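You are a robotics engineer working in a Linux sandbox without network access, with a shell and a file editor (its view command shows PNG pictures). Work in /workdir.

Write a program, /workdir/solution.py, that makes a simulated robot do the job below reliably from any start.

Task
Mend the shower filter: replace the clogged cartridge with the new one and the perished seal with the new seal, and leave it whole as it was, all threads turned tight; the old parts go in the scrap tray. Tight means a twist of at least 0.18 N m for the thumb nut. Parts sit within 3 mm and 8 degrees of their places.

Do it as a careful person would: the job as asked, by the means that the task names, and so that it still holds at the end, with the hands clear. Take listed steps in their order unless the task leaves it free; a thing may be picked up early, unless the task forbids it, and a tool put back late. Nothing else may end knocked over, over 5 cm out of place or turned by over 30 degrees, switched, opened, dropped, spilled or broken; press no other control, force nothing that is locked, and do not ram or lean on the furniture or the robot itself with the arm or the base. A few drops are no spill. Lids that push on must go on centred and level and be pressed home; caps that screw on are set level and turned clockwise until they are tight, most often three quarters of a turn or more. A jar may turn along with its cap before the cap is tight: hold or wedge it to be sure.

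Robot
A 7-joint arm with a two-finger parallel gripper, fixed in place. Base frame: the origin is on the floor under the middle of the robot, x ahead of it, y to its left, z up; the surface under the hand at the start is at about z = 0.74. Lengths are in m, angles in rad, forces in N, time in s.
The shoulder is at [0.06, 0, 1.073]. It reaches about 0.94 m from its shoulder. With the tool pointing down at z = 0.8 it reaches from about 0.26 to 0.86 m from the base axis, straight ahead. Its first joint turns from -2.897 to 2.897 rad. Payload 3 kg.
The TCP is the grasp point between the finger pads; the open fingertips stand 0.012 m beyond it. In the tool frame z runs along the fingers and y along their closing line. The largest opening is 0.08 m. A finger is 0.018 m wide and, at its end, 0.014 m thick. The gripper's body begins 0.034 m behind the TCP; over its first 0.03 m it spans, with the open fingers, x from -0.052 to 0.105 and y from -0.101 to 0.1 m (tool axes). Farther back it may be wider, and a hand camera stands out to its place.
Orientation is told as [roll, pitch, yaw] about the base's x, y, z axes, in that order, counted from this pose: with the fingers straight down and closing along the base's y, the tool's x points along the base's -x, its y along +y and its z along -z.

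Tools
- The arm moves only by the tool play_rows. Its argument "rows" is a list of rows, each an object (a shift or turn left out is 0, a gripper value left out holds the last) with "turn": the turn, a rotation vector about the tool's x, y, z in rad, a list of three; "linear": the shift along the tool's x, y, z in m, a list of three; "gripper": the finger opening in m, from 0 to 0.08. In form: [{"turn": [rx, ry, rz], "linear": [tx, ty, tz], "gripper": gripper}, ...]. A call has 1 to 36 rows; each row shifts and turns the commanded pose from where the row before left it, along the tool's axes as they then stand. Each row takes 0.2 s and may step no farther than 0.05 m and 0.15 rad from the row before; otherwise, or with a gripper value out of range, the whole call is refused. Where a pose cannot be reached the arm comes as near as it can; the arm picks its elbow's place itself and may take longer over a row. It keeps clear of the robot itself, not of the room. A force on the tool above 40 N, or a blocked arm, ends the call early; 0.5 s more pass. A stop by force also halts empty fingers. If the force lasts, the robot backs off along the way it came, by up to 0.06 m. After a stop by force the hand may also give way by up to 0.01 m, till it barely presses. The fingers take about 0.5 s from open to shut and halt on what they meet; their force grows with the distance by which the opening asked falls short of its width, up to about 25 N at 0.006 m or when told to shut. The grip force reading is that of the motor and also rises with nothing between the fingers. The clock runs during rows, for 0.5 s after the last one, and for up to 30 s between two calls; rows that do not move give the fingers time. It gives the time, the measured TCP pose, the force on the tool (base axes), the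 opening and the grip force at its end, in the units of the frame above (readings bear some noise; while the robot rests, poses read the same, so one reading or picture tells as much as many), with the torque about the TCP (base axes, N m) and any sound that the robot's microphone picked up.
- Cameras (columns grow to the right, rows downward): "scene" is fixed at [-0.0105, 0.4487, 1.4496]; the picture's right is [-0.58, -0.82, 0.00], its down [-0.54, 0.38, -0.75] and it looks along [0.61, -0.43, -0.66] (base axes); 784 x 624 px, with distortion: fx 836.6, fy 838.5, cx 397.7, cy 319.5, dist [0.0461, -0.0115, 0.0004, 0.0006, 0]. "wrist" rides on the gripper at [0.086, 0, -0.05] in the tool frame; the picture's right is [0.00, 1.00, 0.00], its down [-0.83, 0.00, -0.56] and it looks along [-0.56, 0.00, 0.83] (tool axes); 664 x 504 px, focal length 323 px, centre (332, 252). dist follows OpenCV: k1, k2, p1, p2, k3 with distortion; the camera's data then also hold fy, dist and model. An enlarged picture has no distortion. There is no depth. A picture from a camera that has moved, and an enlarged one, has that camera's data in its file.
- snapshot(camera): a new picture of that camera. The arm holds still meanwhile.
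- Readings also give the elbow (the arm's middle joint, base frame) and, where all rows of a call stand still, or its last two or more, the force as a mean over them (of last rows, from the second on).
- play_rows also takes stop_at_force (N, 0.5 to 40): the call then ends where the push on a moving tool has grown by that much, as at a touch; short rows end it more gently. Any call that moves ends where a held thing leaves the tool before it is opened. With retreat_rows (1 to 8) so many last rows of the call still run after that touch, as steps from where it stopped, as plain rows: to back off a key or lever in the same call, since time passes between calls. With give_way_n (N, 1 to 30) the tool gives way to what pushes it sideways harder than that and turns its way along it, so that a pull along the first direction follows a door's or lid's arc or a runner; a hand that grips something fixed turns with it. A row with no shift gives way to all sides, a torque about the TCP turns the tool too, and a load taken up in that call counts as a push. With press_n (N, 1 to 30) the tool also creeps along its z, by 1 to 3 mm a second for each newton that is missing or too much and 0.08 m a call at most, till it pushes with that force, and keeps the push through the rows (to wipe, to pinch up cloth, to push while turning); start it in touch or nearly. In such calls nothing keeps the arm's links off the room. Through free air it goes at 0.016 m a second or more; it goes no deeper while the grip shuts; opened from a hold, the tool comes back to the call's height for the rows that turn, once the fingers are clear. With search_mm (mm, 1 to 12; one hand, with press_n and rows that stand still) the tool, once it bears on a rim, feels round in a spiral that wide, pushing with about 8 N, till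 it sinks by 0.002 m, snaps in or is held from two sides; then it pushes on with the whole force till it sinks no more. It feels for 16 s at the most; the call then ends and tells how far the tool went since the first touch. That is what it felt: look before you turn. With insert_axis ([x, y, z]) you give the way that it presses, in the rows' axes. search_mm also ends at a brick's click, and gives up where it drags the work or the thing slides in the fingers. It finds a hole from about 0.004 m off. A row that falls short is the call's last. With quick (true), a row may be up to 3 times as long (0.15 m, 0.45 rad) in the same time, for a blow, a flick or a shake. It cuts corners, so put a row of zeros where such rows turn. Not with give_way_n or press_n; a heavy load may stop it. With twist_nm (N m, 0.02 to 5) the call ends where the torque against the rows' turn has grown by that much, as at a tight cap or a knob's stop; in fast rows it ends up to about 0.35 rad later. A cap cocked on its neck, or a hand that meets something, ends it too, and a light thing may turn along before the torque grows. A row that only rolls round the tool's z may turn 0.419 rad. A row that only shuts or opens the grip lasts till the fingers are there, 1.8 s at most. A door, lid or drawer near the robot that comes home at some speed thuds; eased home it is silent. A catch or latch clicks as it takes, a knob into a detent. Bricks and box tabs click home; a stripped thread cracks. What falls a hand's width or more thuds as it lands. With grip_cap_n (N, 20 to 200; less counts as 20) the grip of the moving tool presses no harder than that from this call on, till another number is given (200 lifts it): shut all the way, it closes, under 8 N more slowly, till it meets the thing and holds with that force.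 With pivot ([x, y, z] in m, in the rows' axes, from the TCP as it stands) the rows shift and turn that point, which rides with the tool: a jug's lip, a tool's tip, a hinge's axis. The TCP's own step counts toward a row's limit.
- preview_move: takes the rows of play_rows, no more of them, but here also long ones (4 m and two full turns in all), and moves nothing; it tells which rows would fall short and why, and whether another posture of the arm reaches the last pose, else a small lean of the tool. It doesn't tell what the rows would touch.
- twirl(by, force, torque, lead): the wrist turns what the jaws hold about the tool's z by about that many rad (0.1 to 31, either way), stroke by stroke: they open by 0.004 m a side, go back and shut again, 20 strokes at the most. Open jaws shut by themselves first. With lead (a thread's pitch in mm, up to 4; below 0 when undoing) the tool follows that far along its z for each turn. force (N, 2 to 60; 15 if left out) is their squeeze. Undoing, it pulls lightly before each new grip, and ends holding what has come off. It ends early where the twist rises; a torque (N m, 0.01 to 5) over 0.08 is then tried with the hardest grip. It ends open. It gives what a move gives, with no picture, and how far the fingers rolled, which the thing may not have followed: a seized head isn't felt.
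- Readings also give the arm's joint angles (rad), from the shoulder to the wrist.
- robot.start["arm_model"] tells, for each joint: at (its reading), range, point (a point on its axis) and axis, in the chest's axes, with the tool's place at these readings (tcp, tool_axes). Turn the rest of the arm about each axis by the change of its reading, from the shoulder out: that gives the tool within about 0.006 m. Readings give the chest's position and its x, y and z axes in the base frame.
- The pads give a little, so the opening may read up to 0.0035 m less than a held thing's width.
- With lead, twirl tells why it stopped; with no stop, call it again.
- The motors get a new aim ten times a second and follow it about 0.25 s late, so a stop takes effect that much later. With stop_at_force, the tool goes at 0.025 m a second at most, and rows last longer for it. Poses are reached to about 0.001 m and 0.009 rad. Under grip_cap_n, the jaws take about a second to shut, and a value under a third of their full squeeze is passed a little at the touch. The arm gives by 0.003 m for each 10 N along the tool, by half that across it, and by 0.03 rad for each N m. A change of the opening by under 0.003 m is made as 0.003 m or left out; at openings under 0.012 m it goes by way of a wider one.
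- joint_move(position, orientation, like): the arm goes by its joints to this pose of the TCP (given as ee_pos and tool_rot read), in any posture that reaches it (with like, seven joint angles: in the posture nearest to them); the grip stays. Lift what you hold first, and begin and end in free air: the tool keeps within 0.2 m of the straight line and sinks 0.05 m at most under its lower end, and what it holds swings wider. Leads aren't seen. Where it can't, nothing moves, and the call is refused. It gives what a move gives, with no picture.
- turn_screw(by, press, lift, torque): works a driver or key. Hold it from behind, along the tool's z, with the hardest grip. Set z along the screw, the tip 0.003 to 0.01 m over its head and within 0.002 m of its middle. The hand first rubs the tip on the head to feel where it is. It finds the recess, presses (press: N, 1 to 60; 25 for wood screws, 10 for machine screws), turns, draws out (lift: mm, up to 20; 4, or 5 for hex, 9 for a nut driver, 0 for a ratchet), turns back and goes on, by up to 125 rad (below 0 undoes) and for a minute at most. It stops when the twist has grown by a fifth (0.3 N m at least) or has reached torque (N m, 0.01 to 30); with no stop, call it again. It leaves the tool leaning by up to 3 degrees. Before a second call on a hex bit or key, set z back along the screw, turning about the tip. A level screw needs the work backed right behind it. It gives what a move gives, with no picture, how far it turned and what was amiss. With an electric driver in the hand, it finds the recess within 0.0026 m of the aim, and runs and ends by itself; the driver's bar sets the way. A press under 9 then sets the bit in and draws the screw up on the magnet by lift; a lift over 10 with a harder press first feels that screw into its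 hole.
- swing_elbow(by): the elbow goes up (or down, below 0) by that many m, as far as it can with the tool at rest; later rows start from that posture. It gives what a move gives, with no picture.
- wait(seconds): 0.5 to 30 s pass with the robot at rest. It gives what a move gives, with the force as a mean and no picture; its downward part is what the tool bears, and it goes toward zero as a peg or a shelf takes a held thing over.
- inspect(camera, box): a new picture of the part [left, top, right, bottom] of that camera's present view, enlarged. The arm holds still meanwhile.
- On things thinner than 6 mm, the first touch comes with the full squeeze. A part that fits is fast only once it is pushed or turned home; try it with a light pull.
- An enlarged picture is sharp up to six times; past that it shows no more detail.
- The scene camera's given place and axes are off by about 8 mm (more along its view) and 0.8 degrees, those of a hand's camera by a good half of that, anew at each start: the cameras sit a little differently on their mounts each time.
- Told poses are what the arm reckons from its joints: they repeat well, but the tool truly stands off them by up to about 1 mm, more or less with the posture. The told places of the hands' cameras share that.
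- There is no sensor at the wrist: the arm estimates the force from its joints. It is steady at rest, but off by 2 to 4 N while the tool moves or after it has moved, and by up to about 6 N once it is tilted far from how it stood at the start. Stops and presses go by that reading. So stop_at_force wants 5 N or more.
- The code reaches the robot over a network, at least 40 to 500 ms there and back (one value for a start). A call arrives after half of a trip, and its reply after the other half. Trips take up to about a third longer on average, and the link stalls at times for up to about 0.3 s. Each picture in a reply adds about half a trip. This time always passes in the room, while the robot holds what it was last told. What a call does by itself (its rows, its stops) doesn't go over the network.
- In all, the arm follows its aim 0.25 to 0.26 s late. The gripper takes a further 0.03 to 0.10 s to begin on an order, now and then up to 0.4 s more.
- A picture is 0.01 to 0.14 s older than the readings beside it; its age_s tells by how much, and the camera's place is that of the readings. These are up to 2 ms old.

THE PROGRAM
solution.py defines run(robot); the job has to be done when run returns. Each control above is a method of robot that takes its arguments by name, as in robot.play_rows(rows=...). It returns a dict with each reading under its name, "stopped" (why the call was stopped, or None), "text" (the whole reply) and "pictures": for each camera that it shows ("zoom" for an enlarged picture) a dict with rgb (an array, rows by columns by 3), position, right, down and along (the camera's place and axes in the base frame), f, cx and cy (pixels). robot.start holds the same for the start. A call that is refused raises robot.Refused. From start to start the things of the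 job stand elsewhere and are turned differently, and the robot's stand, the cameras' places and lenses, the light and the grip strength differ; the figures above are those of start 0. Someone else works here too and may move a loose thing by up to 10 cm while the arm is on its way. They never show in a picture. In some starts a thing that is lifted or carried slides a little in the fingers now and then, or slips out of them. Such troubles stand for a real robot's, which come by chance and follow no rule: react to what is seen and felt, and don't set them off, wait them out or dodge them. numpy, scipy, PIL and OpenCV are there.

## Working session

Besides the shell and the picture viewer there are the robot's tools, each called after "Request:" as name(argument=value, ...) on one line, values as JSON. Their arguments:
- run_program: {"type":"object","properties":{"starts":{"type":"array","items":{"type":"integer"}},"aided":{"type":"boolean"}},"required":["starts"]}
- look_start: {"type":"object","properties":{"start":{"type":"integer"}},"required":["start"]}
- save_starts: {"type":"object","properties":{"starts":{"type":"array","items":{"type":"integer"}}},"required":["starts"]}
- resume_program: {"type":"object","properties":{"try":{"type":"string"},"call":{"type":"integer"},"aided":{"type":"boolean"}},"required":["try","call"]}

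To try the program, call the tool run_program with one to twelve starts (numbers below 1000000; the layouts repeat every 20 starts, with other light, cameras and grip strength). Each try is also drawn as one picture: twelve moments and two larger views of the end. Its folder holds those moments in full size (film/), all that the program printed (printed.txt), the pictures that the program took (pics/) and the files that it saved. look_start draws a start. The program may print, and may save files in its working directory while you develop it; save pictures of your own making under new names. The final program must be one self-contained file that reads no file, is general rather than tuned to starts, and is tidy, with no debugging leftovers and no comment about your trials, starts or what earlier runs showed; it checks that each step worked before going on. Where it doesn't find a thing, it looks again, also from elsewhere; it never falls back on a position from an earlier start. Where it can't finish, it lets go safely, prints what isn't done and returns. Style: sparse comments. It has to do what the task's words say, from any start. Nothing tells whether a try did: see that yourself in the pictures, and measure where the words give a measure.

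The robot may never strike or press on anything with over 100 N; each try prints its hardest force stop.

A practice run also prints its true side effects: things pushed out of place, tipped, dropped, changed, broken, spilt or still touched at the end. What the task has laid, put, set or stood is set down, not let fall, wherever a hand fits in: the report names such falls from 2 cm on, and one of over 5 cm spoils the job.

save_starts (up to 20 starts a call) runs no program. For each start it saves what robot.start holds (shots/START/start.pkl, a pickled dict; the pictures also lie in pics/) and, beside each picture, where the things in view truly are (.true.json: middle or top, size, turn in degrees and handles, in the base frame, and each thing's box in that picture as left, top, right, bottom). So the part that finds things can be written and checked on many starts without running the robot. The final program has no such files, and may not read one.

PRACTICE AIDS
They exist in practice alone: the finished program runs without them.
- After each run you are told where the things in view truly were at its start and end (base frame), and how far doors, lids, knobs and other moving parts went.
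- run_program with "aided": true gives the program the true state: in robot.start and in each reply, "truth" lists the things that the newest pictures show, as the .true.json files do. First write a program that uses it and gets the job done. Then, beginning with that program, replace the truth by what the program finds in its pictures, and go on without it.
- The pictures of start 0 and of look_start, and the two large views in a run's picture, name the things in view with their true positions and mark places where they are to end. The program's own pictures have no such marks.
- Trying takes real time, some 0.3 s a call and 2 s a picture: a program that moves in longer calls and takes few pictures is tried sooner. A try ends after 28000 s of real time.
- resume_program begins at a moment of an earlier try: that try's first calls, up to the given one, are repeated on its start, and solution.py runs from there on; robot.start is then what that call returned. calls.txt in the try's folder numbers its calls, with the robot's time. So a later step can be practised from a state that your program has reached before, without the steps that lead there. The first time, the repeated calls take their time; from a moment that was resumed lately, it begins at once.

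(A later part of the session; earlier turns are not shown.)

```bash
cd /workdir; sed -n 300,340p src/c_job.py; cat src/z_dev.py; cat dev/lg.sh dev/hl.sh dev/ed.py dev/u.py
```

```text
        body, options = shape_points(shape, pose), []
        standing = abs(pose.axis[2]) > 0.97
        yaws = azimuth(pose.centre) + YAWS if standing else azimuth(pose.axis) + np.array([0, np.pi])
        leans = LEANS if not standing or upright and pose.axis[2] < 0 else [0.0]
        for yaw, lean, opening in product(yaws, leans, (part.gape, 2 * shape.radius + 0.007)):
            rot = tool(yaw, (0, lean))
            end = pose.axis * np.sign(-rot[:, 2] @ pose.axis + 1e-6)
            along = part.hold - shape.height / 2 if standing else max(shape.height / 2 - 0.018, 0)
            position = pose.centre + along * end
            position -= rot[:, 2] * max(0, -PALM + 2 * MM - np.min((body - position) @ rot[:, 2]))
            tips = finger(opening, 1) @ rot.T + position
            position[2] += max(0, body[:, 2].min() + 1.4 * MM - tips[:, 2].min())
            hover = position + HOVER * UP
            if not (reachable(position, rot) and reachable(hover, rot)):
                continue
            axis = (end if shape.reversible else pose.axis) @ rot
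            needed = np.arctan2(axis[0], -axis[2])
            cost = 0.004 * abs(lean) + 0.002 * abs(yaw_and_lean(rot, position)[0] - azimuth(position))
            cost += 0.03 * abs(needed - np.clip(needed, LEANS[0], LEANS[-1])) * upright + (part.gape - opening)
            cost += 0.01 * (not self.sightline(room, pose.centre + shape.height / 2 * UP, hover, rot))
            margin = room.margin(hand_points(opening), position, rot) if part not in self.stack else 0.02
            options.append((margin - cost - 0.1 * (margin < 0), position, rot, opening))
        if not options:
            raise Trouble(f'the {part.name} is out of reach')
        return max(options, key=lambda option: option[0])[1:]

    def levelled(self, yaw):
        """The tool's turn that brings the held part as nearly upright as the hand can lean."""
        axis = self.in_hand.axis
        axis = -axis if self.held.shape.reversible and axis[2] > 0 else axis
        lean = np.arctan2(axis[0], -axis[2])
        return tool(yaw, (0, np.clip(lean, LEANS[0], LEANS[-1]) if abs(lean) > 0.03 else 0.0))

    def plan_release(self, spots, upright):
        """The pose that sets the held part on the best of some (xy, cost) spots."""
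        room, points, options = self.room(), self.moving_points(self.held.gape), []
        for (xy, cost), yaw in product(spots, YAWS[::2]):
            rot = self.levelled(azimuth(xy) + yaw) if upright else tool(azimuth(xy) + yaw)
            position = self.resting(self.held, xy, rot @ self.in_hand.axis).centre - rot @ self.in_hand.centre
            if reachable(position, rot) and reachable(position + 2 * HOVER * UP, rot):
                margin = room.margin(points, position + 2 * MM * UP, rot)


# ---- development hook
import time as _time, traceback as _tb, pickle as _pk
np.set_printoptions(precision=4, suppress=True, linewidth=200)
_S = dict(n=0, depth=0, f=None, truth={}, job=None, t=0)


def _log(*a):
    _S['f'].write('  ' * _S['depth'] + ' '.join(str(x) for x in a) + '\n')
    _S['f'].flush()


def _fmt(x):
    if isinstance(x, Part): return x.name
    if isinstance(x, Pose): return f'P({x.centre} ax{np.round(x.axis, 2)} s{x.score:.2f})'
    if isinstance(x, Rectangle): return f'R({x.xy} {np.degrees(x.yaw):.1f})'
    if isinstance(x, np.ndarray): return f'rot{np.round(np.hstack(yaw_and_lean(x, [1, 0.1])), 2)}' if x.shape == (3, 3) else str(x)
    if isinstance(x, (list, tuple)): return '[' + ','.join(_fmt(y) for y in x[:6]) + ']'
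    if isinstance(x, (float, np.floating)): return f'{x:.4f}'
    if isinstance(x, View): return f'v{getattr(x, "n", "")}'
    if callable(x) or isinstance(x, Shape): return '_'
    return str(x)


def _true(name):
    t = _S['truth'].get(name)
    return f"TRUE {t['centre']} yaw{t['yaw']} tilt{t['tilt']} {t['foot_top_z']} @{t['n']}" if t else ''


_NAMES = {'cover': 'filter cover'}


def _trace(owner, name, enter=True):
    fn = globals()[name] if owner is None else getattr(owner, name)

    def wrapped(*a, **k):
        args = a if owner is None else a[1:]
        head = name + '(' + ', '.join(_fmt(x) for x in args) + ')'
        if enter: _log('>', head); _S['depth'] += 1
        try:
            r = fn(*a, **k)
        except BaseException as e:
            if enter: _S['depth'] -= 1
            _log('!', name, repr(e)); raise
        if enter: _S['depth'] -= 1
        extra, job = '', _S['job']
        part = next((x for x in args if isinstance(x, Part)), None)
        if name == 'check_grasp':
            part = job.held; extra = f'in_hand {_fmt(job.in_hand)} world {_fmt(job.held_pose())}'
        if name in ('check_plate', 'measure_filter'): extra = f"{_fmt(job.bench.plate)} {_true('filter head')}"
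        if name == 'measure_filter': extra += f' level {job.bench.level:.4f} mount {job.eyes.mount}'
        if name in ('check_scrap', 'find_trays'): extra = f"{_fmt(job.bench.scrap)} {_true('scrap tray')}"
        if name == 'search': extra = _fmt(part.pose)
        if part and name in ('refine', 'check_grasp', 'examine', 'seated', 'search', 'candidates'): extra += ' ' + _true(_NAMES.get(part.name, part.name))
        if r is not None or extra or not enter: _log('<', name if enter else head[:90], '=', _fmt(r), extra)
        return r
    if owner is None: globals()[name] = wrapped
    else: setattr(owner, name, wrapped)


for _n in ('survey measure_filter examine seated search try_to_pick pick set_down park discard lower_onto_rod mount bring '
           'recover unscrew tighten withdraw travel around_nut lift_off_rod').split():
    _trace(Job, _n)
for _n in 'find_trays check_plate check_scrap candidates refine check_grasp plan_grasp mean_twist'.split():
    _trace(Job, _n, False)
for _n in 'fit_plate find_filter hole_contrast'.split():
    _trace(None, _n, False)
_job_init, _view_init = Job.__init__, View.__init__


_RESUME = None
_steps = Job.steps


def _plain(x):
    if isinstance(x, Pose): return ('Pose', x.centre, x.axis, x.score)
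    if isinstance(x, Rectangle): return ('Rectangle', x.xy, x.yaw, x.size)
    return x


def _rich(x):
    return globals()[x[0]](*x[1:]) if isinstance(x, tuple) and isinstance(x[0], str) else x


def _checkpoint(job, step):
    import zlib
    d = dict(step=step, eyes={k: v for k, v in vars(job.eyes).items() if k not in ('robot', 'arm')},
             bench={k: _plain(v) for k, v in vars(job.bench).items() if k != 'xy'},
             parts={p.name: _plain(p.pose) for p in job.parts}, stack=[p.name for p in job.stack])
    open(f'ck_{_S["n"]}.bin', 'wb').write(zlib.compress(_pk.dumps(d)))
    _log('CHECKPOINT', _S['n'], step)


def _st(self):
    def wrap(i, fn):
        return lambda: (_checkpoint(self, i), fn())
    return [(n, wrap(i, fn)) for i, (n, fn) in enumerate(_steps(self))][_S.get('step', 0):_S.get('last', 99)]


Job.steps = _st


def _ji(self, robot):
    import zlib, base64
    if _RESUME:
        robot.start = dict(robot._r.wait(seconds=0.5), pictures=robot._r.snapshot(camera='wrist')['pictures'])
        _S['n'] = _RESUME[0] + 2
    _S['job'] = self; _job_init(self, robot)
    if _RESUME:
        d = _pk.loads(zlib.decompress(base64.b64decode(_RESUME[1])))
        _S['step'], _S['last'] = d['step'], _RESUME[2]
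        vars(self.eyes).update(d['eyes']); vars(self.bench).update({k: _rich(v) for k, v in d['bench'].items()})
        for p in self.parts: p.pose = _rich(d['parts'][p.name])
        self.stack = [next(p for p in self.parts if p.name == n) for n in d['stack']]


def _vi(self, *a, **k):
    _view_init(self, *a, **k); self.n = _S['n']


Job.__init__, View.__init__ = _ji, _vi


class _Robot:
    def __init__(self, robot):
        self._r, self.start, self.Refused = robot, robot.start, robot.Refused

    def __getattr__(self, name):
        def call(**k):
            r = getattr(self._r, name)(**k)
            _S['n'] += 1
            if r.get('pictures'):
                for t in r.get('truth', []): _S['truth'][t['name']] = dict(t, n=_S['n'])
            opts = {a: b for a, b in k.items() if a != 'rows'}
            if 'ee_pos' in r:
                extra = [l for l in r['text'].split('\n') if not l.startswith(('time', 'ee_pos', 'tool_rot', 'force:', 'ft_t', 'opening', 'grip_f', 'joint', 'elbow', 'chest', 'mean f'))]
                _log(f"#{_S['n']} {len(k.get('rows', []))}r {opts or ''} t={r['time']} p={r['ee_pos']} r={r['tool_rot']} F={r['force']} Tz={r['ft_torque'][2]} o={r['opening']} g={r['grip_force']}", *[e[:110] for e in extra])
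            else:
                _log(f"#{_S['n']} {name} {opts}")
            return r
        return call


_run = run


def run(robot):
    _S['f'] = open('log.txt', 'w')
    t0 = _time.process_time()
    try:
        _run(_Robot(robot))
    except Exception:
        _log(_tb.format_exc()); print(_tb.format_exc()[-700:])
    _log('cpu', _time.process_time() - t0)
    job = _S['job']
    _pk.dump(dict(mount=job.eyes.mount, level=job.bench.level), open('state.pkl', 'wb'))
#!/bin/bash
# lg.sh run_start from to [width]: log between two call numbers
awk -v a=$2 -v b=$3 '{ if (match($0,/#[0-9]+ /)) n=substr($0,RSTART+1,RLENGTH-2)+0; if (n>=a && n<=b) print }' /workdir/runs/$1/log.txt | grep -v '> travel\|fit_plate' | sed "s/  */ /g; s/'stop_at_force'/saf/; s/stopped: force on the tool changed by as much as was asked/TOUCH/; s/, /,/g" | cut -c1-${4:-200}
#!/bin/bash
# high-level log: hl.sh run from to [width]
/workdir/dev/lg.sh $1 $2 $3 400 | grep -v 'inspect\|snapshot\|check_plate\|around_nut\|> try_to\|> pick\|> lift_off\|> seated\|> set_down\|< refine(.*s0.00),\[v[0-9]*,v' | awk '!/^ *#/ || /left the tool|thud|40 N|reach|blocked/' | sed 's/ ax\[/ [/g; s/world P([^)]*)//; s/ s0.00)/)/g; s/< check_grasp() = None/grasp/; s/yaw[-0-9.]* //; s/\[0\.[0-9]*,[01]\.[0-9]*\] @/@/' | cut -c1-${4:-170}
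def edit(name, *pairs):
    f=f'/workdir/src/{name}.py'; s=open(f).read()
    for a,b in zip(pairs[::2],pairs[1::2]):
        assert s.count(a)==1,(s.count(a),a)
        s=s.replace(a,b)
    open(f,'w').write(s)
import sys,json,glob,time,types
import numpy as np, cv2
np.set_printoptions(precision=4,suppress=True,linewidth=160)
def source(*names):
    m=types.ModuleType('sol'); sys.modules['sol']=m
    text=''.join(open(f'/workdir/src/{n}.py').read() for n in names)
    open('/tmp/sol.py','w').write(text); exec(compile(text,'/tmp/sol.py','exec'),m.__dict__)
    return {k:v for k,v in m.__dict__.items() if not k.startswith('__')}
import os
globals().update(source(*[n for n in ('a_vision','b_arm','c_job') if os.path.exists(f'/workdir/src/{n}.py')]))
def load(f):
    d=json.load(open(f[:-4]+'.json')); d['rgb']=cv2.imread(f)[...,::-1]; return d
def pic(run,n,start='*',cam='*'):
    return load(sorted(glob.glob(f'/workdir/runs/{run:03d}_start{start}/pics/{n:03d}_{cam}.png'))[-1])
def truth(start):
    out={}
    for c in ('wrist','scene'):
        for t in json.load(open(f'/workdir/shots/{start%20}/pics/000_{c}.true.json'))['things']: out[t['name']]=t
    return out
def draw(view,items,k=2,size=None,out=560):
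    im=cv2.resize(view.rgb[...,::-1].astype(np.uint8),None,fx=k,fy=k,interpolation=cv2.INTER_CUBIC); al=[]
    for sh,po in items:
        p,n=sh.edges(po,view); uv=view.project(p); al.append(uv)
        for u in (uv+.5)*k-.5: cv2.circle(im,(int(round(u[0])),int(round(u[1]))),1,(0,255,255),-1)
    al=np.vstack(al) if len(al) and sum(map(len,al)) else np.array([[0,0],view.rgb.shape[1::-1]])
    c=(al.min(0)+al.max(0))/2*k; r=(size or np.ptp(al,axis=0).max()*0.6)*k
    M=np.array([[out/2/r,0,-(c[0]-r)*out/2/r],[0,out/2/r,-(c[1]-r)*out/2/r]])
    return cv2.warpAffine(im,M,(out,out),flags=cv2.INTER_LINEAR)
def grid(ims,cols,f='/workdir/dev/m.png'):
    ims=list(ims)
    while len(ims)%cols: ims.append(ims[0]*0)
    cv2.imwrite(f,np.vstack([np.hstack(ims[i:i+cols]) for i in range(0,len(ims),cols)]))
def pics(run,start,cam='wrist'):
    return [load(f) for f in sorted(glob.glob(f'/workdir/runs/{run:03d}_start{start}/pics/*_{cam}.png'))]
```

```bash
cd /workdir; cat src/a_vision.py
```

```text
"""Mends the shower filter: swaps its cartridge and seal, and screws it together again."""
from dataclasses import dataclass
from functools import cached_property
from itertools import product

import cv2
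import numpy as np
from scipy.optimize import least_squares
from scipy.spatial.transform import Rotation

MM = 1e-3
UP = np.array([0.0, 0.0, 1.0])
TOOL_DOWN = np.diag([-1.0, 1.0, -1.0])
TIP = 0.012
PALM = 0.034
PITCH = 1.25 * MM

# Heights above the table and sizes of the fixtures.
PLATE_TOP, PORT_TOP, BLOCK_TOP, ROD_TOP, WHOLE_MIDDLE = 0.010, 0.046, 0.089, 0.154, 0.103
TRAY_FLOOR, TRAY_RIM, SCRAP_RIM = 0.004, 0.011, 0.028
PLATE_SIZE, TRAY_SIZE, SCRAP_SIZE = (0.15, 0.10), (0.16, 0.11), (0.156, 0.116)

NONE, BLUE, RED, WHITE, BROWN, GREY, HOLE, GLASS, WOOD, GREEN, METAL, DARK = range(12)


def unit(v):
    return v / np.maximum(np.linalg.norm(v, axis=-1, keepdims=True), 1e-12)


def turn(vector):
    return Rotation.from_rotvec(vector).as_matrix()


def at(xy, z):
    return np.array([xy[0], xy[1], z], float)


def heading(angle):
    return np.array([np.cos(angle), np.sin(angle), 0.0])


def angle_between(a, b):
    return float(np.arccos(np.clip(np.dot(a, b), -1, 1)))


def apart(a, b):
    return float(np.hypot(a[0] - b[0], a[1] - b[1]))


def frame(axis):
    x = unit(np.cross([0, 1, 0] if abs(axis[1]) < 0.9 else [1, 0, 0], axis))
    return np.column_stack([x, np.cross(axis, x), axis])


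def sample(image, uv):
    uv = np.clip(uv, -9, 9999).astype(np.float32)
    return cv2.remap(image, uv[..., 0], uv[..., 1], cv2.INTER_LINEAR)


def disc(radius):
    return cv2.getStructuringElement(cv2.MORPH_ELLIPSE, (2 * int(radius) + 1,) * 2)


@dataclass
class Pose:
    centre: np.ndarray
    axis: np.ndarray
    score: float = 0.0


class Shape:
    """A solid of revolution. Outline: (radius, height, colour up to the next point), in mm."""

    def __init__(self, colour, outline, body=None, reversible=False):
        self.colour, self.body, self.reversible = colour, body, reversible
        points = np.array([p[:2] for p in outline]) * MM
        self.radius, self.height = points.max(axis=0)
        self.points = points - [0, self.height / 2]
        self.labels = [p[2] for p in outline]
        self.size = float(np.hypot(self.radius, self.height / 2))

    def tilt(self, axis):
        return float(np.arccos(np.clip(abs(axis[2]) if self.reversible else axis[2], -1, 1)))

    def half_height(self, axis):
        """How far the centre lies above the lowest point."""
        side = np.sqrt(max(0.0, 1 - axis[2] ** 2))
        return float(np.max(self.points[:, 0] * side - self.points[:, 1] * axis[2]))

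    def cast(self, pose, origin, rays):
        """The colour that each ray meets first."""
        axes = frame(pose.axis)
        o, d = (origin - pose.centre) @ axes, rays @ axes
        dd, od = d[..., 0] ** 2 + d[..., 1] ** 2, o[0] * d[..., 0] + o[1] * d[..., 1]
        oo, dz = o[0] ** 2 + o[1] ** 2, d[..., 2]
        nearest, seen = np.full(dz.shape, np.inf), np.zeros(dz.shape, int)
        with np.errstate(all='ignore'):
            for (r0, z0), (r1, z1), label in zip(self.points, np.roll(self.points, -1, 0), self.labels):
                if z0 == z1:
                    t = (z0 - o[2]) / dz
                    hits = [(t, (np.sqrt(oo + 2 * t * od + t * t * dd) - r0) / (r1 - r0))]
                else:
                    k = (r1 - r0) / (z1 - z0)
                    r = r0 + k * (o[2] - z0)
                    a, b = dd - (k * dz) ** 2, od - r * k * dz
                    root = np.sqrt(b * b - a * (oo - r * r))
                    hits = [(t, (o[2] + t * dz - z0) / (z1 - z0)) for t in ((-b - root) / a, (root - b) / a)]
                for t, share in hits:
                    first = (t > 0) & (t < nearest) & (share >= 0) & (share <= 1)
                    nearest[first], seen[first] = t[first], label
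        return seen

    def edges(self, pose, view):
        """Points on the border of the shape's main colour, with their outward normals in the picture."""
        axes = frame(pose.axis)
        eye = (view.origin - pose.centre) @ axes
        points, tangents = [], []
        for (r0, z0), (r1, z1) in zip(self.points, np.roll(self.points, -1, 0)):
            if r0 < 10 * MM:
                continue
            a = np.linspace(0, 2 * np.pi, int(r0 / MM * 5), endpoint=False)
            points.append(np.column_stack([r0 * np.cos(a), r0 * np.sin(a), np.full(len(a), z0)]))
            tangents.append(np.column_stack([-np.sin(a), np.cos(a), 0 * a]))
            if r0 == r1 and np.hypot(*eye[:2]) > r0:
                z = np.linspace(z0, z1, int(abs(z1 - z0) / MM) + 2)[1:-1]
                for side in (-1, 1):
                    a = np.arctan2(eye[1], eye[0]) + side * np.arccos(r0 / np.hypot(*eye[:2]))
                    points.append(r0 * heading(a) + np.outer(z, UP))
                    tangents.append(np.tile(UP, (len(z), 1)))
        points = np.vstack(points) @ axes.T + pose.centre
        uv, normals = view.normals(points, np.vstack(tangents) @ axes.T)
        a, b = (self.cast(pose, view.origin, view.rays(uv + s * normals)) for s in (-0.03, 0.03))
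        keep = ((a == self.colour) != (b == self.colour)) & (a != HOLE) & (b != HOLE) & view.sees(uv)
        normals[b == self.colour] *= -1
        return points[keep], normals[keep]


def cartridge(pleats):
    return Shape(BLUE, [(6.7, 0, BLUE), (21.3, 0, BLUE), (22, 0.7, BLUE), (22, 3, BLUE), (20.5, 3, pleats),
                        (20.5, 33, BLUE), (22, 33, BLUE), (22, 35.3, BLUE), (21.3, 36, BLUE), (6.7, 36, HOLE),
                        (5.2, 34.5, HOLE), (5.2, 1.5, HOLE)], body=pleats, reversible=True)


def seal(colour):
    return Shape(colour, [(5.5, 0, colour), (11.3, 0, colour), (12, 0.7, colour), (12, 8.3, colour),
                          (11.3, 9, colour), (5.5, 9, HOLE), (4.5, 8, HOLE), (4.5, 1, HOLE)], reversible=True)


NUT_OUTSIDE = [(15, 0, BLUE), (15.7, 0.7, BLUE), (15.7, 15.5, BLUE), (15.2, 16, BLUE), (15.2, 19, BLUE),
               (13.2, 21, BLUE), (0, 21, BLUE)]
COVER_OUTSIDE = [(26, 0, BLUE), (29, 0, BLUE), (29, 5, GLASS), (28.6, 5, GLASS), (28.6, 83, BLUE), (29, 83, BLUE),
                 (29, 85.3, BLUE), (28.3, 86, BLUE)]
COVER_INSIDE = [(5.2, 83, BLUE), (26, 83, GLASS), (26, 5, BLUE)]
NUT = Shape(BLUE, NUT_OUTSIDE + [(0, 16, HOLE), (4, 16, HOLE), (4, 1, HOLE), (5, 0, BLUE)])
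COVER = Shape(BLUE, COVER_OUTSIDE + [(5.2, 86, HOLE)] + COVER_INSIDE)
WHOLE = Shape(BLUE, COVER_OUTSIDE + [(12, 86, HOLE), (12, 95, BLUE)] + [(r, z + 95, c) for r, z, c in NUT_OUTSIDE]
              + [(0, 83, BLUE)] + COVER_INSIDE)


@dataclass
class Rectangle:
    xy: np.ndarray
    yaw: float
    size: tuple

    def local(self, points):
        return (np.asarray(points)[..., :2] - self.xy) @ turn(self.yaw * UP)[:2, :2]

    def world(self, points):
        return np.asarray(points) @ turn(self.yaw * UP)[:2, :2].T + self.xy

    def inset(self, points):
        """How far the points lie inside."""
        return np.min(np.array(self.size) / 2 - np.abs(self.local(points)), axis=-1)


def plate_edges(plate, table, view):
    """Points on the outline of the filter's base plate, with their outward normals in the picture."""
    points, tangents, outward = [], [], []
    for side in range(4):
        out, along = heading(plate.yaw + side * np.pi / 2), heading(plate.yaw + (side + 1) * np.pi / 2)
        reach, length = plate.size[side % 2] / 2 - 0.2 * MM, plate.size[1 - side % 2] / 2 - 8 * MM
        faces_camera = (view.origin[:2] - plate.xy) @ out[:2] > reach
        steps = np.linspace(-length, length, int(length / MM / 2))
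        points.append(at(plate.xy, table + (0.0058 if faces_camera else PLATE_TOP)) + reach * out
                      + np.outer(steps, along))
        tangents.append(np.tile(along, (len(steps), 1)))
        outward.append(np.tile(out, (len(steps), 1)))
    points = np.vstack(points)
    uv, normals = view.normals(points, np.vstack(tangents))
    normals *= np.sign(np.sum((view.project(points + MM * np.vstack(outward)) - uv) * normals, 1))[:, None]
    hidden = WHOLE.cast(Pose(at(plate.xy, table + WHOLE_MIDDLE), UP), view.origin, view.rays(uv)) != NONE
    keep = view.sees(uv) & ~hidden
    return points[keep], normals[keep]


class View:
    """A picture with its camera. `mount` corrects the told place: shift and turn in the camera's axes."""

    def __init__(self, picture, mount=np.zeros(6)):
        self.rgb = np.ascontiguousarray(picture['rgb'][..., :3]).astype(np.float32)
        axes = np.column_stack([picture[k] for k in ('right', 'down', 'along')])
        self.told = np.array(picture['position'], float), Rotation.from_matrix(axes).as_matrix()
        self.focal = np.array([picture['f'], picture.get('fy', picture['f'])], float)
        self.middle = np.array([picture['cx'], picture['cy']], float) - 0.5
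        self.dist = np.array(picture.get('dist', np.zeros(5)), float)
        self.clear = np.zeros(self.rgb.shape[:2], np.float32)
        self.clear[2:-2, 2:-2] = 1
        self.maps = {}
        self.remount(mount)

    def remount(self, mount):
        position, axes = self.told
        self.origin, self.axes = position + axes @ mount[:3], axes @ turn(mount[3:])

    def distort(self, xy):
        k1, k2, p1, p2, k3 = self.dist
        x, y = xy[..., 0], xy[..., 1]
        rr = np.minimum(x * x + y * y, 2.0)
        gain = 1 + rr * (k1 + rr * (k2 + rr * k3))
        return np.stack([x * gain + 2 * p1 * x * y + p2 * (rr + 2 * x * x),
                         y * gain + 2 * p2 * x * y + p1 * (rr + 2 * y * y)], -1)

    def project(self, points):
        c = (points - self.origin) @ self.axes
        xy = c[..., :2] / np.maximum(c[..., 2:], 1e-4)
        return (self.distort(xy) if self.dist.any() else xy) * self.focal + self.middle

    def rays(self, uv):
        xy = seen = (uv - self.middle) / self.focal
        for _ in range(6 if self.dist.any() else 0):
            xy = xy + seen - self.distort(xy)
        return np.concatenate([xy, np.ones(xy.shape[:-1] + (1,))], -1) @ self.axes.T

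    def on_level(self, uv, z):
        rays = self.rays(np.asarray(uv, float))
        return self.origin + rays * (z - self.origin[2]) / np.minimum(rays[..., 2:], -1e-3)

    def scale(self, point):
        """Pixels per metre at a point."""
        return self.focal[0] / max((point - self.origin) @ self.axes[:, 2], 0.02)

    def normals(self, points, tangents):
        uv = self.project(points)
        along = unit(self.project(points + 1e-5 * tangents) - uv)
        return uv, along[:, ::-1] * [1, -1]

    def sees(self, uv):
        return sample(self.clear, np.reshape(uv, (-1, 1, 2)))[:, 0] > 0.99

    def hide(self, points):
        hull = cv2.convexHull(np.clip(self.project(points), -2e4, 2e4).astype(np.int32))
        cv2.fillConvexPoly(self.clear, hull, 0)

    @cached_property
    def hsv(self):
        return cv2.split(cv2.cvtColor(cv2.GaussianBlur(self.rgb, (0, 0), 0.7), cv2.COLOR_RGB2HSV))

    @cached_property
    def light(self):
        """The brightness of the table top."""
        hue, sat, val = self.hsv
        wood = (hue > 18) & (hue < 52) & (sat > 0.2) & (sat < 0.65) & (val > 90)
        return float(np.median(val[wood])) if wood.mean() > 0.03 else 190.0

    def mask(self, colour):
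        if colour not in self.maps:
            hue, sat, val = self.hsv
            shade = val / self.light
            tests = {
                BLUE: lambda: (hue > 200) & (hue < 250) & (sat > 0.36) & (sat * val > 30),
                RED: lambda: ((hue < 14) | (hue > 340)) & (sat > 0.5) & (sat * val > 25),
                GREEN: lambda: (hue > 80) & (hue < 165) & (sat > 0.3),
                WOOD: lambda: (hue > 18) & (hue < 52) & (sat > 0.2) & (sat < 0.72) & (shade > 0.5),
                BROWN: lambda: ((hue < 32) | (hue > 330)) & (sat > 0.4) & (shade < 0.65),
                WHITE: lambda: (sat < 0.33) & (shade > 0.2),
                GREY: lambda: (sat < 0.24) & (shade > 0.25) & (shade < 1.0) & ((hue < 190) | (sat < 0.1)),
                METAL: lambda: (sat < 0.2) & (shade > 0.42),
                DARK: lambda: (sat < 0.4) & (shade < 0.65) & ((hue > 170) | (sat < 0.15)),
            }
            self.maps[colour] = tests[colour]().astype(np.float32)
        return self.maps[colour]

    def contrast(self, colour):
        """An image that is brighter inside things of this colour than around them."""
        if colour == GREY:
            return 100 * cv2.GaussianBlur(self.mask(GREY), (0, 0), 1)
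        return self.rgb @ np.array({BLUE: (-1, 0, 1), RED: (1, -1.6, 0.3)}[colour], np.float32)

    def match(self, image, points, normals, reach):
        """For each point, the nearby place along its normal where the image falls most steeply."""
        uv = self.project(points)
        steps = np.arange(-int(reach) - 2, int(reach) + 2.1, 0.5)
        line = uv[:, None] + steps[:, None] * normals[:, None]
        profile = sum(sample(image, line + s * normals[:, None, ::-1] * [1, -1]) for s in (-1, 0, 1)) / 3
        fall = profile[:, :-4] + profile[:, 1:-3] - profile[:, 3:-1] - profile[:, 4:]
        steps = steps[2:-2]
        best = np.argmax(fall * (1 - 0.5 * (steps / (reach + 1)) ** 2), axis=1)
        inner, rows = np.clip(best, 1, len(steps) - 2), np.arange(len(uv))
        a, b, c = (fall[rows, inner + i] for i in (-1, 0, 1))
        offset = steps[inner] + 0.5 * np.clip(0.5 * (c - a) / np.maximum(2 * b - a - c, 1e-3), -1, 1)
        found = uv + offset[:, None] * normals
        return found, (b > 16) & (best == inner) & self.sees(found)


def solve(residuals, guess, prior):
    """Robust least squares over changes whose expected sizes are `prior`."""
    def cost(x):
        r = residuals(x * prior)
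        return np.concatenate([np.sign(r) * np.sqrt(np.log1p(r * r)), x])
    return least_squares(cost, guess / prior, max_nfev=12).x * prior


class Matches:
    """Model points paired with the edges that a view shows near them."""

    def __init__(self, view, colour, points, normals, centre, reach):
        scale = view.scale(centre)
        self.view, self.total = view, len(points)
        self.noise = max(0.6, 0.15 * MM * scale, 0.3 * reach * scale)
        uv, good = np.zeros((0, 2)), np.zeros(0, bool)
        if self.total:
            uv, good = view.match(view.contrast(colour), points, normals, max(2, reach * scale))
        self.points, self.normals, self.uv = points[good], normals[good], uv[good]

    def errors(self, points):
        return np.sum((self.view.project(points) - self.uv) * self.normals, 1) / self.noise


NARROWING = (1, 0.6, 0.35, 0.2, 0.15)


def fit_shape(shape, start, views, slack, axes=np.eye(3), reach=0.004):
    """Fits a shape to its edges. `slack`: how far it may shift along, and turn about, each of the axes."""
    prior, change = np.maximum(slack, 1e-9), np.zeros(6)

    def moved(x):
        return start.centre + axes @ x[:3], turn(axes @ x[3:])

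    for share in NARROWING:
        centre, spin = moved(change)
        pose = Pose(centre, spin @ start.axis)
        found = [Matches(v, shape.colour, *shape.edges(pose, v), centre, share * reach) for v in views]
        if sum(len(m.points) for m in found) < 12:
            return Pose(start.centre, start.axis)
        offsets = [(m.points - centre) @ spin for m in found]

        def residuals(x):
            c, s = moved(x)
            return np.concatenate([m.errors(p @ s.T + c) for m, p in zip(found, offsets)])
        change = solve(residuals, change, prior)
    centre, spin = moved(change)
    return Pose(centre, spin @ start.axis, np.sum(np.abs(residuals(change)) < 2) / sum(m.total for m in found))


def fit_plate(plate, table, view, reach=0.005):
    """The plate fitted to its edges, and the share of its outline that agrees."""
    for share in NARROWING:
        centre = at(plate.xy, table)
        found = Matches(view, BLUE, *plate_edges(plate, table, view), centre, share * reach)
        if len(found.points) < 30:
            return plate, 0.0

        def residuals(x):
            return found.errors((found.points - centre) @ turn(x[2] * UP).T + centre + at(x, 0))
        change = solve(residuals, np.zeros(3), np.array([0.01, 0.01, 0.1]))
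        plate = Rectangle(plate.xy + change[:2], plate.yaw + change[2], plate.size)
    return plate, np.sum(np.abs(residuals(change)) < 2) / found.total


def calibrate(views, plate, table, table_slack):
    """Fits the hand camera's mount together with the whole filter, which all the views show."""
    prior, x = np.array([0.004] * 3 + [0.008] * 3 + [0.02, 0.02, table_slack, 0.1]), np.zeros(10)

    def state(x):
        for view in views:
            view.remount(x[:6])
        return Rectangle(plate.xy + x[6:8], plate.yaw + x[9], plate.size), table + x[8]

    for reach in (0.012, 0.009, 0.006, 0.004, 0.002, 0.001, 0.001):
        now, level = state(x)
        foot, whole = at(now.xy, level), Pose(at(now.xy, level + WHOLE_MIDDLE), UP)
        found = [Matches(v, BLUE, *WHOLE.edges(whole, v), whole.centre, reach) for v in views]
        found += [Matches(v, BLUE, *plate_edges(now, level, v), foot, reach) for v in views]

        def residuals(x):
            new, height = state(x)
            spin = turn((new.yaw - now.yaw) * UP)
            return np.concatenate([m.errors((m.points - foot) @ spin.T + at(new.xy, height)) for m in found])
        x = solve(residuals, x, prior)
    return x[:6], *state(x)


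def slide_shape(shape, pose, view, reach):
    """Slides a shape over its level to where the view's colours agree with it best."""
    scale = view.scale(pose.centre)
    step = max(shape.size * scale / 22, 0.5)
    inner, extra = 34, int(min(reach * scale / step, 150))
    line = step * np.arange(-inner - extra, inner + extra + 1)
    middle = view.project(pose.centre)
    grid = middle + np.stack(np.meshgrid(line, line), -1)
    labels = shape.cast(pose, view.origin, view.rays(grid[extra:len(line) - extra, extra:len(line) - extra]))
    clear = sample(view.clear, grid)

    def share(image, region):
        region = region.astype(np.float32)
        seen = cv2.matchTemplate(clear, region, cv2.TM_CCORR)
        total = cv2.matchTemplate(sample(image, grid) * clear, region, cv2.TM_CCORR)
        return total / np.maximum(seen, 0.6 * region.sum() + 1e-3)

    main = (labels == shape.colour).astype(np.uint8)
    halo = (cv2.dilate(main, disc(5)) > cv2.dilate(main, disc(1))) & (labels != HOLE)
    score = share(view.mask(shape.colour), main) - share(view.mask(shape.colour), halo)
    if shape.body and np.sum(labels == shape.body) > 40:
        score -= 0.5 * (1 - share(view.mask(shape.body), labels == shape.body))
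    row, column = np.unravel_index(np.argmax(score), score.shape)
    centre = view.on_level(middle + step * (np.array([column, row]) - extra), pose.centre[2])
    return Pose(centre, pose.axis, float(score[row, column]))


def blobs(view, colour, z, least=25e-6):
    """Where patches of a colour would be if they lay at the given height."""
    _, _, stats, middles = cv2.connectedComponentsWithStats((view.mask(colour) * view.clear).astype(np.uint8))
    places = view.on_level(middles[1:], z)
    return [p for p, area in zip(places, stats[1:, cv2.CC_STAT_AREA]) if area > max(8, least * view.scale(p) ** 2)]


def hole_contrast(shape, pose, view):
    """How much darker the middle of the end that faces the camera is than the ring around it."""
    end = pose.axis * np.sign((view.origin - pose.centre) @ pose.axis)
    a = np.linspace(0, 2 * np.pi, 24, endpoint=False)
    ring = np.column_stack([np.cos(a), np.sin(a), 0 * a]) @ frame(end).T
    middle, around = (np.median(sample(view.hsv[2], view.project(pose.centre + end * shape.height / 2 + r * ring)[None]))
                      for r in (2.5 * MM, 9 * MM))
    return float(1 - middle / max(around, 1))


def find_rectangle(views, size, z, colours, near, reach):
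    """The best rectangle of these colours, with wood around it, at a height and near a place."""
    step, border = 0.0025, 0.018
    inner = int((np.hypot(*size) / 2 + border) / step) + 2
    extra = int(reach / step)
    line = step * np.arange(-inner - extra, inner + extra + 1)
    grid = np.stack(np.meshgrid(line, line), -1)
    points = np.dstack([grid + near[:2], np.full(grid.shape[:2], z)])
    seen = inside = wood = 0
    for view in views:
        uv = view.project(points)
        seen = seen + sample(view.clear, uv)
        inside = inside + sample(np.max([view.mask(c) for c in colours], axis=0) * view.clear, uv)
        wood = wood + sample(view.mask(WOOD) * view.clear, uv)
    inside, wood = inside / np.maximum(seen, 1), wood / np.maximum(seen, 1)
    best = -1, None
    for yaw in np.radians(np.arange(0, 180, 3)):
        inset = Rectangle(np.zeros(2), yaw, size).inset(grid[extra:len(line) - extra, extra:len(line) - extra])
        body, halo = inset > 0, (inset <= 0) & (inset > -border)
        edge = body & (inset < border)
        kernel = (0.5 * body / body.sum() + 0.5 * edge / edge.sum() - halo / halo.sum()).astype(np.float32)
        score = cv2.matchTemplate(inside - 0.5 * wood, kernel, cv2.TM_CCORR) / 1.5
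        row, column = np.unravel_index(np.argmax(score), score.shape)
        if score[row, column] > best[0]:
            best = score[row, column], Rectangle(near[:2] + step * (np.array([column, row]) - extra), yaw, size)
    return best[1], float(best[0])


def find_filter(views, table):
    """The base plate under the assembled filter, or None."""
    best, centre = 0.25, None
    for spot in (p for view in views for p in blobs(view, BLUE, table + 0.135, 2e-4) if 0.3 < np.hypot(*p[:2]) < 0.9):
        fits = [slide_shape(WHOLE, Pose(at(spot, table + WHOLE_MIDDLE), UP), view, 0.04) for view in views]
        fits = sorted(fits, key=lambda fit: fit.score)[-2:]
        score = np.mean([fit.score for fit in fits]) - 5 * apart(fits[0].centre, fits[1].centre)
        if score > best:
            best, centre = score, (fits[0].centre + fits[1].centre) / 2
    if centre is None:
        return None
    return Rectangle(centre[:2], find_rectangle(views, PLATE_SIZE, table + PLATE_TOP, [DARK], centre, 0.01)[0].yaw,
                     PLATE_SIZE)
```

```bash
cd /workdir; sed -n 284,301p src/c_job.py; ls runs; tail -40 runs/017_start3/log.txt | cut -c1-220
```

```text
        if self.held:
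            floor = np.maximum(floor, self.bench.level + 0.03 + np.max(points[:, 2]))
            steps = np.abs(np.subtract.outer(np.arange(count), np.arange(count)))
            path[:, 2] = np.max(floor - 2 * apart(start, end) / count * np.maximum(steps - 1, 0), axis=1)
        else:
            path[:, 2] = np.maximum(path[:, 2], floor.max() + 0.005)
        if opening is not None and abs(opening - arm.opening) > 3 * MM:
            arm.follow(path[:1], 0.12)
        else:
            opening = None
        if arm.follow(np.vstack([path, end]), 0.07 if self.held else 0.16, opening=opening):
            raise Trouble('the arm met something on its way')

    def plan_grasp(self, part, upright):
        """A pose and an opening from which the fingers close across the part."""
        shape, pose, room = part.shape, part.pose, self.room(part)
        body, options = shape_points(shape, pose), []
        standing = abs(pose.axis[2]) > 0.97
002_start0
003_start0
004_start0
005_start0
006_start0
007_start0
008_start0
009_start0
010_start0
011_start1
011_start10
011_start2
011_start3
011_start4
011_start5
011_start6
011_start7
011_start8
011_start9
012_start3
013_start3
014_start2
014_start3
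015_start3
016_start3
017_start3
    raise Dropped()
<run_path>.Dropped

During handling of the above exception, another exception occurred:

Traceback (most recent call last):
  File "solution.py", line 1596, in run
    _run(_Robot(robot))
    ~~~~^^^^^^^^^^^^^^^
  File "solution.py", line 1437, in run
    steps[0][1]()
    ~~~~~~~~~~~^^
  File "solution.py", line 1541, in <lambda>
    return lambda: (_checkpoint(self, i), fn())
                                          ~~^^
  File "solution.py", line 1415, in <lambda>
    ('fitting the new seal', lambda: self.bring(self.new_seal, self.mount, self.mounted)),
                                     ~~~~~~~~~~^^^^^^^^^^^^^^^^^^^^^^^^^^^^^^^^^^^^^^^^^
  File "solution.py", line 1486, in wrapped
    r = fn(*a, **k)
  File "solution.py", line 1316, in bring
    self.recover(part)
    ~~~~~~~~~~~~^^^^^^
  File "solution.py", line 1486, in wrapped
    r = fn(*a, **k)
  File "solution.py", line 1325, in recover
    self.search(part, spot)
    ~~~~~~~~~~~^^^^^^^^^^^^
  File "solution.py", line 1486, in wrapped
    r = fn(*a, **k)
  File "solution.py", line 1024, in search
    part.pose = self.examine(part, guess.centre)
                ~~~~~~~~~~~~^^^^^^^^^^^^^^^^^^^^
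  File "solution.py", line 1486, in wrapped
    r = fn(*a, **k)
  File "solution.py", line 984, in examine
    best = max(fits, key=lambda p: p.score)
ValueError: max() iterable argument is empty

cpu 15.277797686
```

```bash
cd /workdir; grep -n 'Dropped\|left the tool\|thud' runs/017_start3/log.txt | cut -c1-240 | head -50; grep -c '#' runs/017_start3/log.txt
```

```text
200:          #348 23r  t=601.5 p=[0.5649, -0.0123, 0.8297] r=[0.007, -0.066, 0.045] F=[-0.7, 0.0, 1.7] Tz=0.0 o=0.0191 g=0.1 stopped in row 16: the held thing left the tool; the commanded pose is now the measured one
201:        ! travel Dropped()
202:      ! park Dropped()
203:    ! lower_onto_rod Dropped()
204:  ! mount Dropped()
1234:        #1059 23r  t=1862.6 p=[0.623, 0.0428, 0.9068] r=[0.002, 0.004, 0.265] F=[-3.4, -0.4, 1.0] Tz=-0.18 o=0.0198 g=0.1 heard: thud stopped in row 17: the held thing left the tool; the commanded pose is now the measured one
1235:      ! travel Dropped()
1236:    ! lower_onto_rod Dropped()
1237:  ! mount Dropped()
1274:    raise Dropped()
1275:<run_path>.Dropped
858
```

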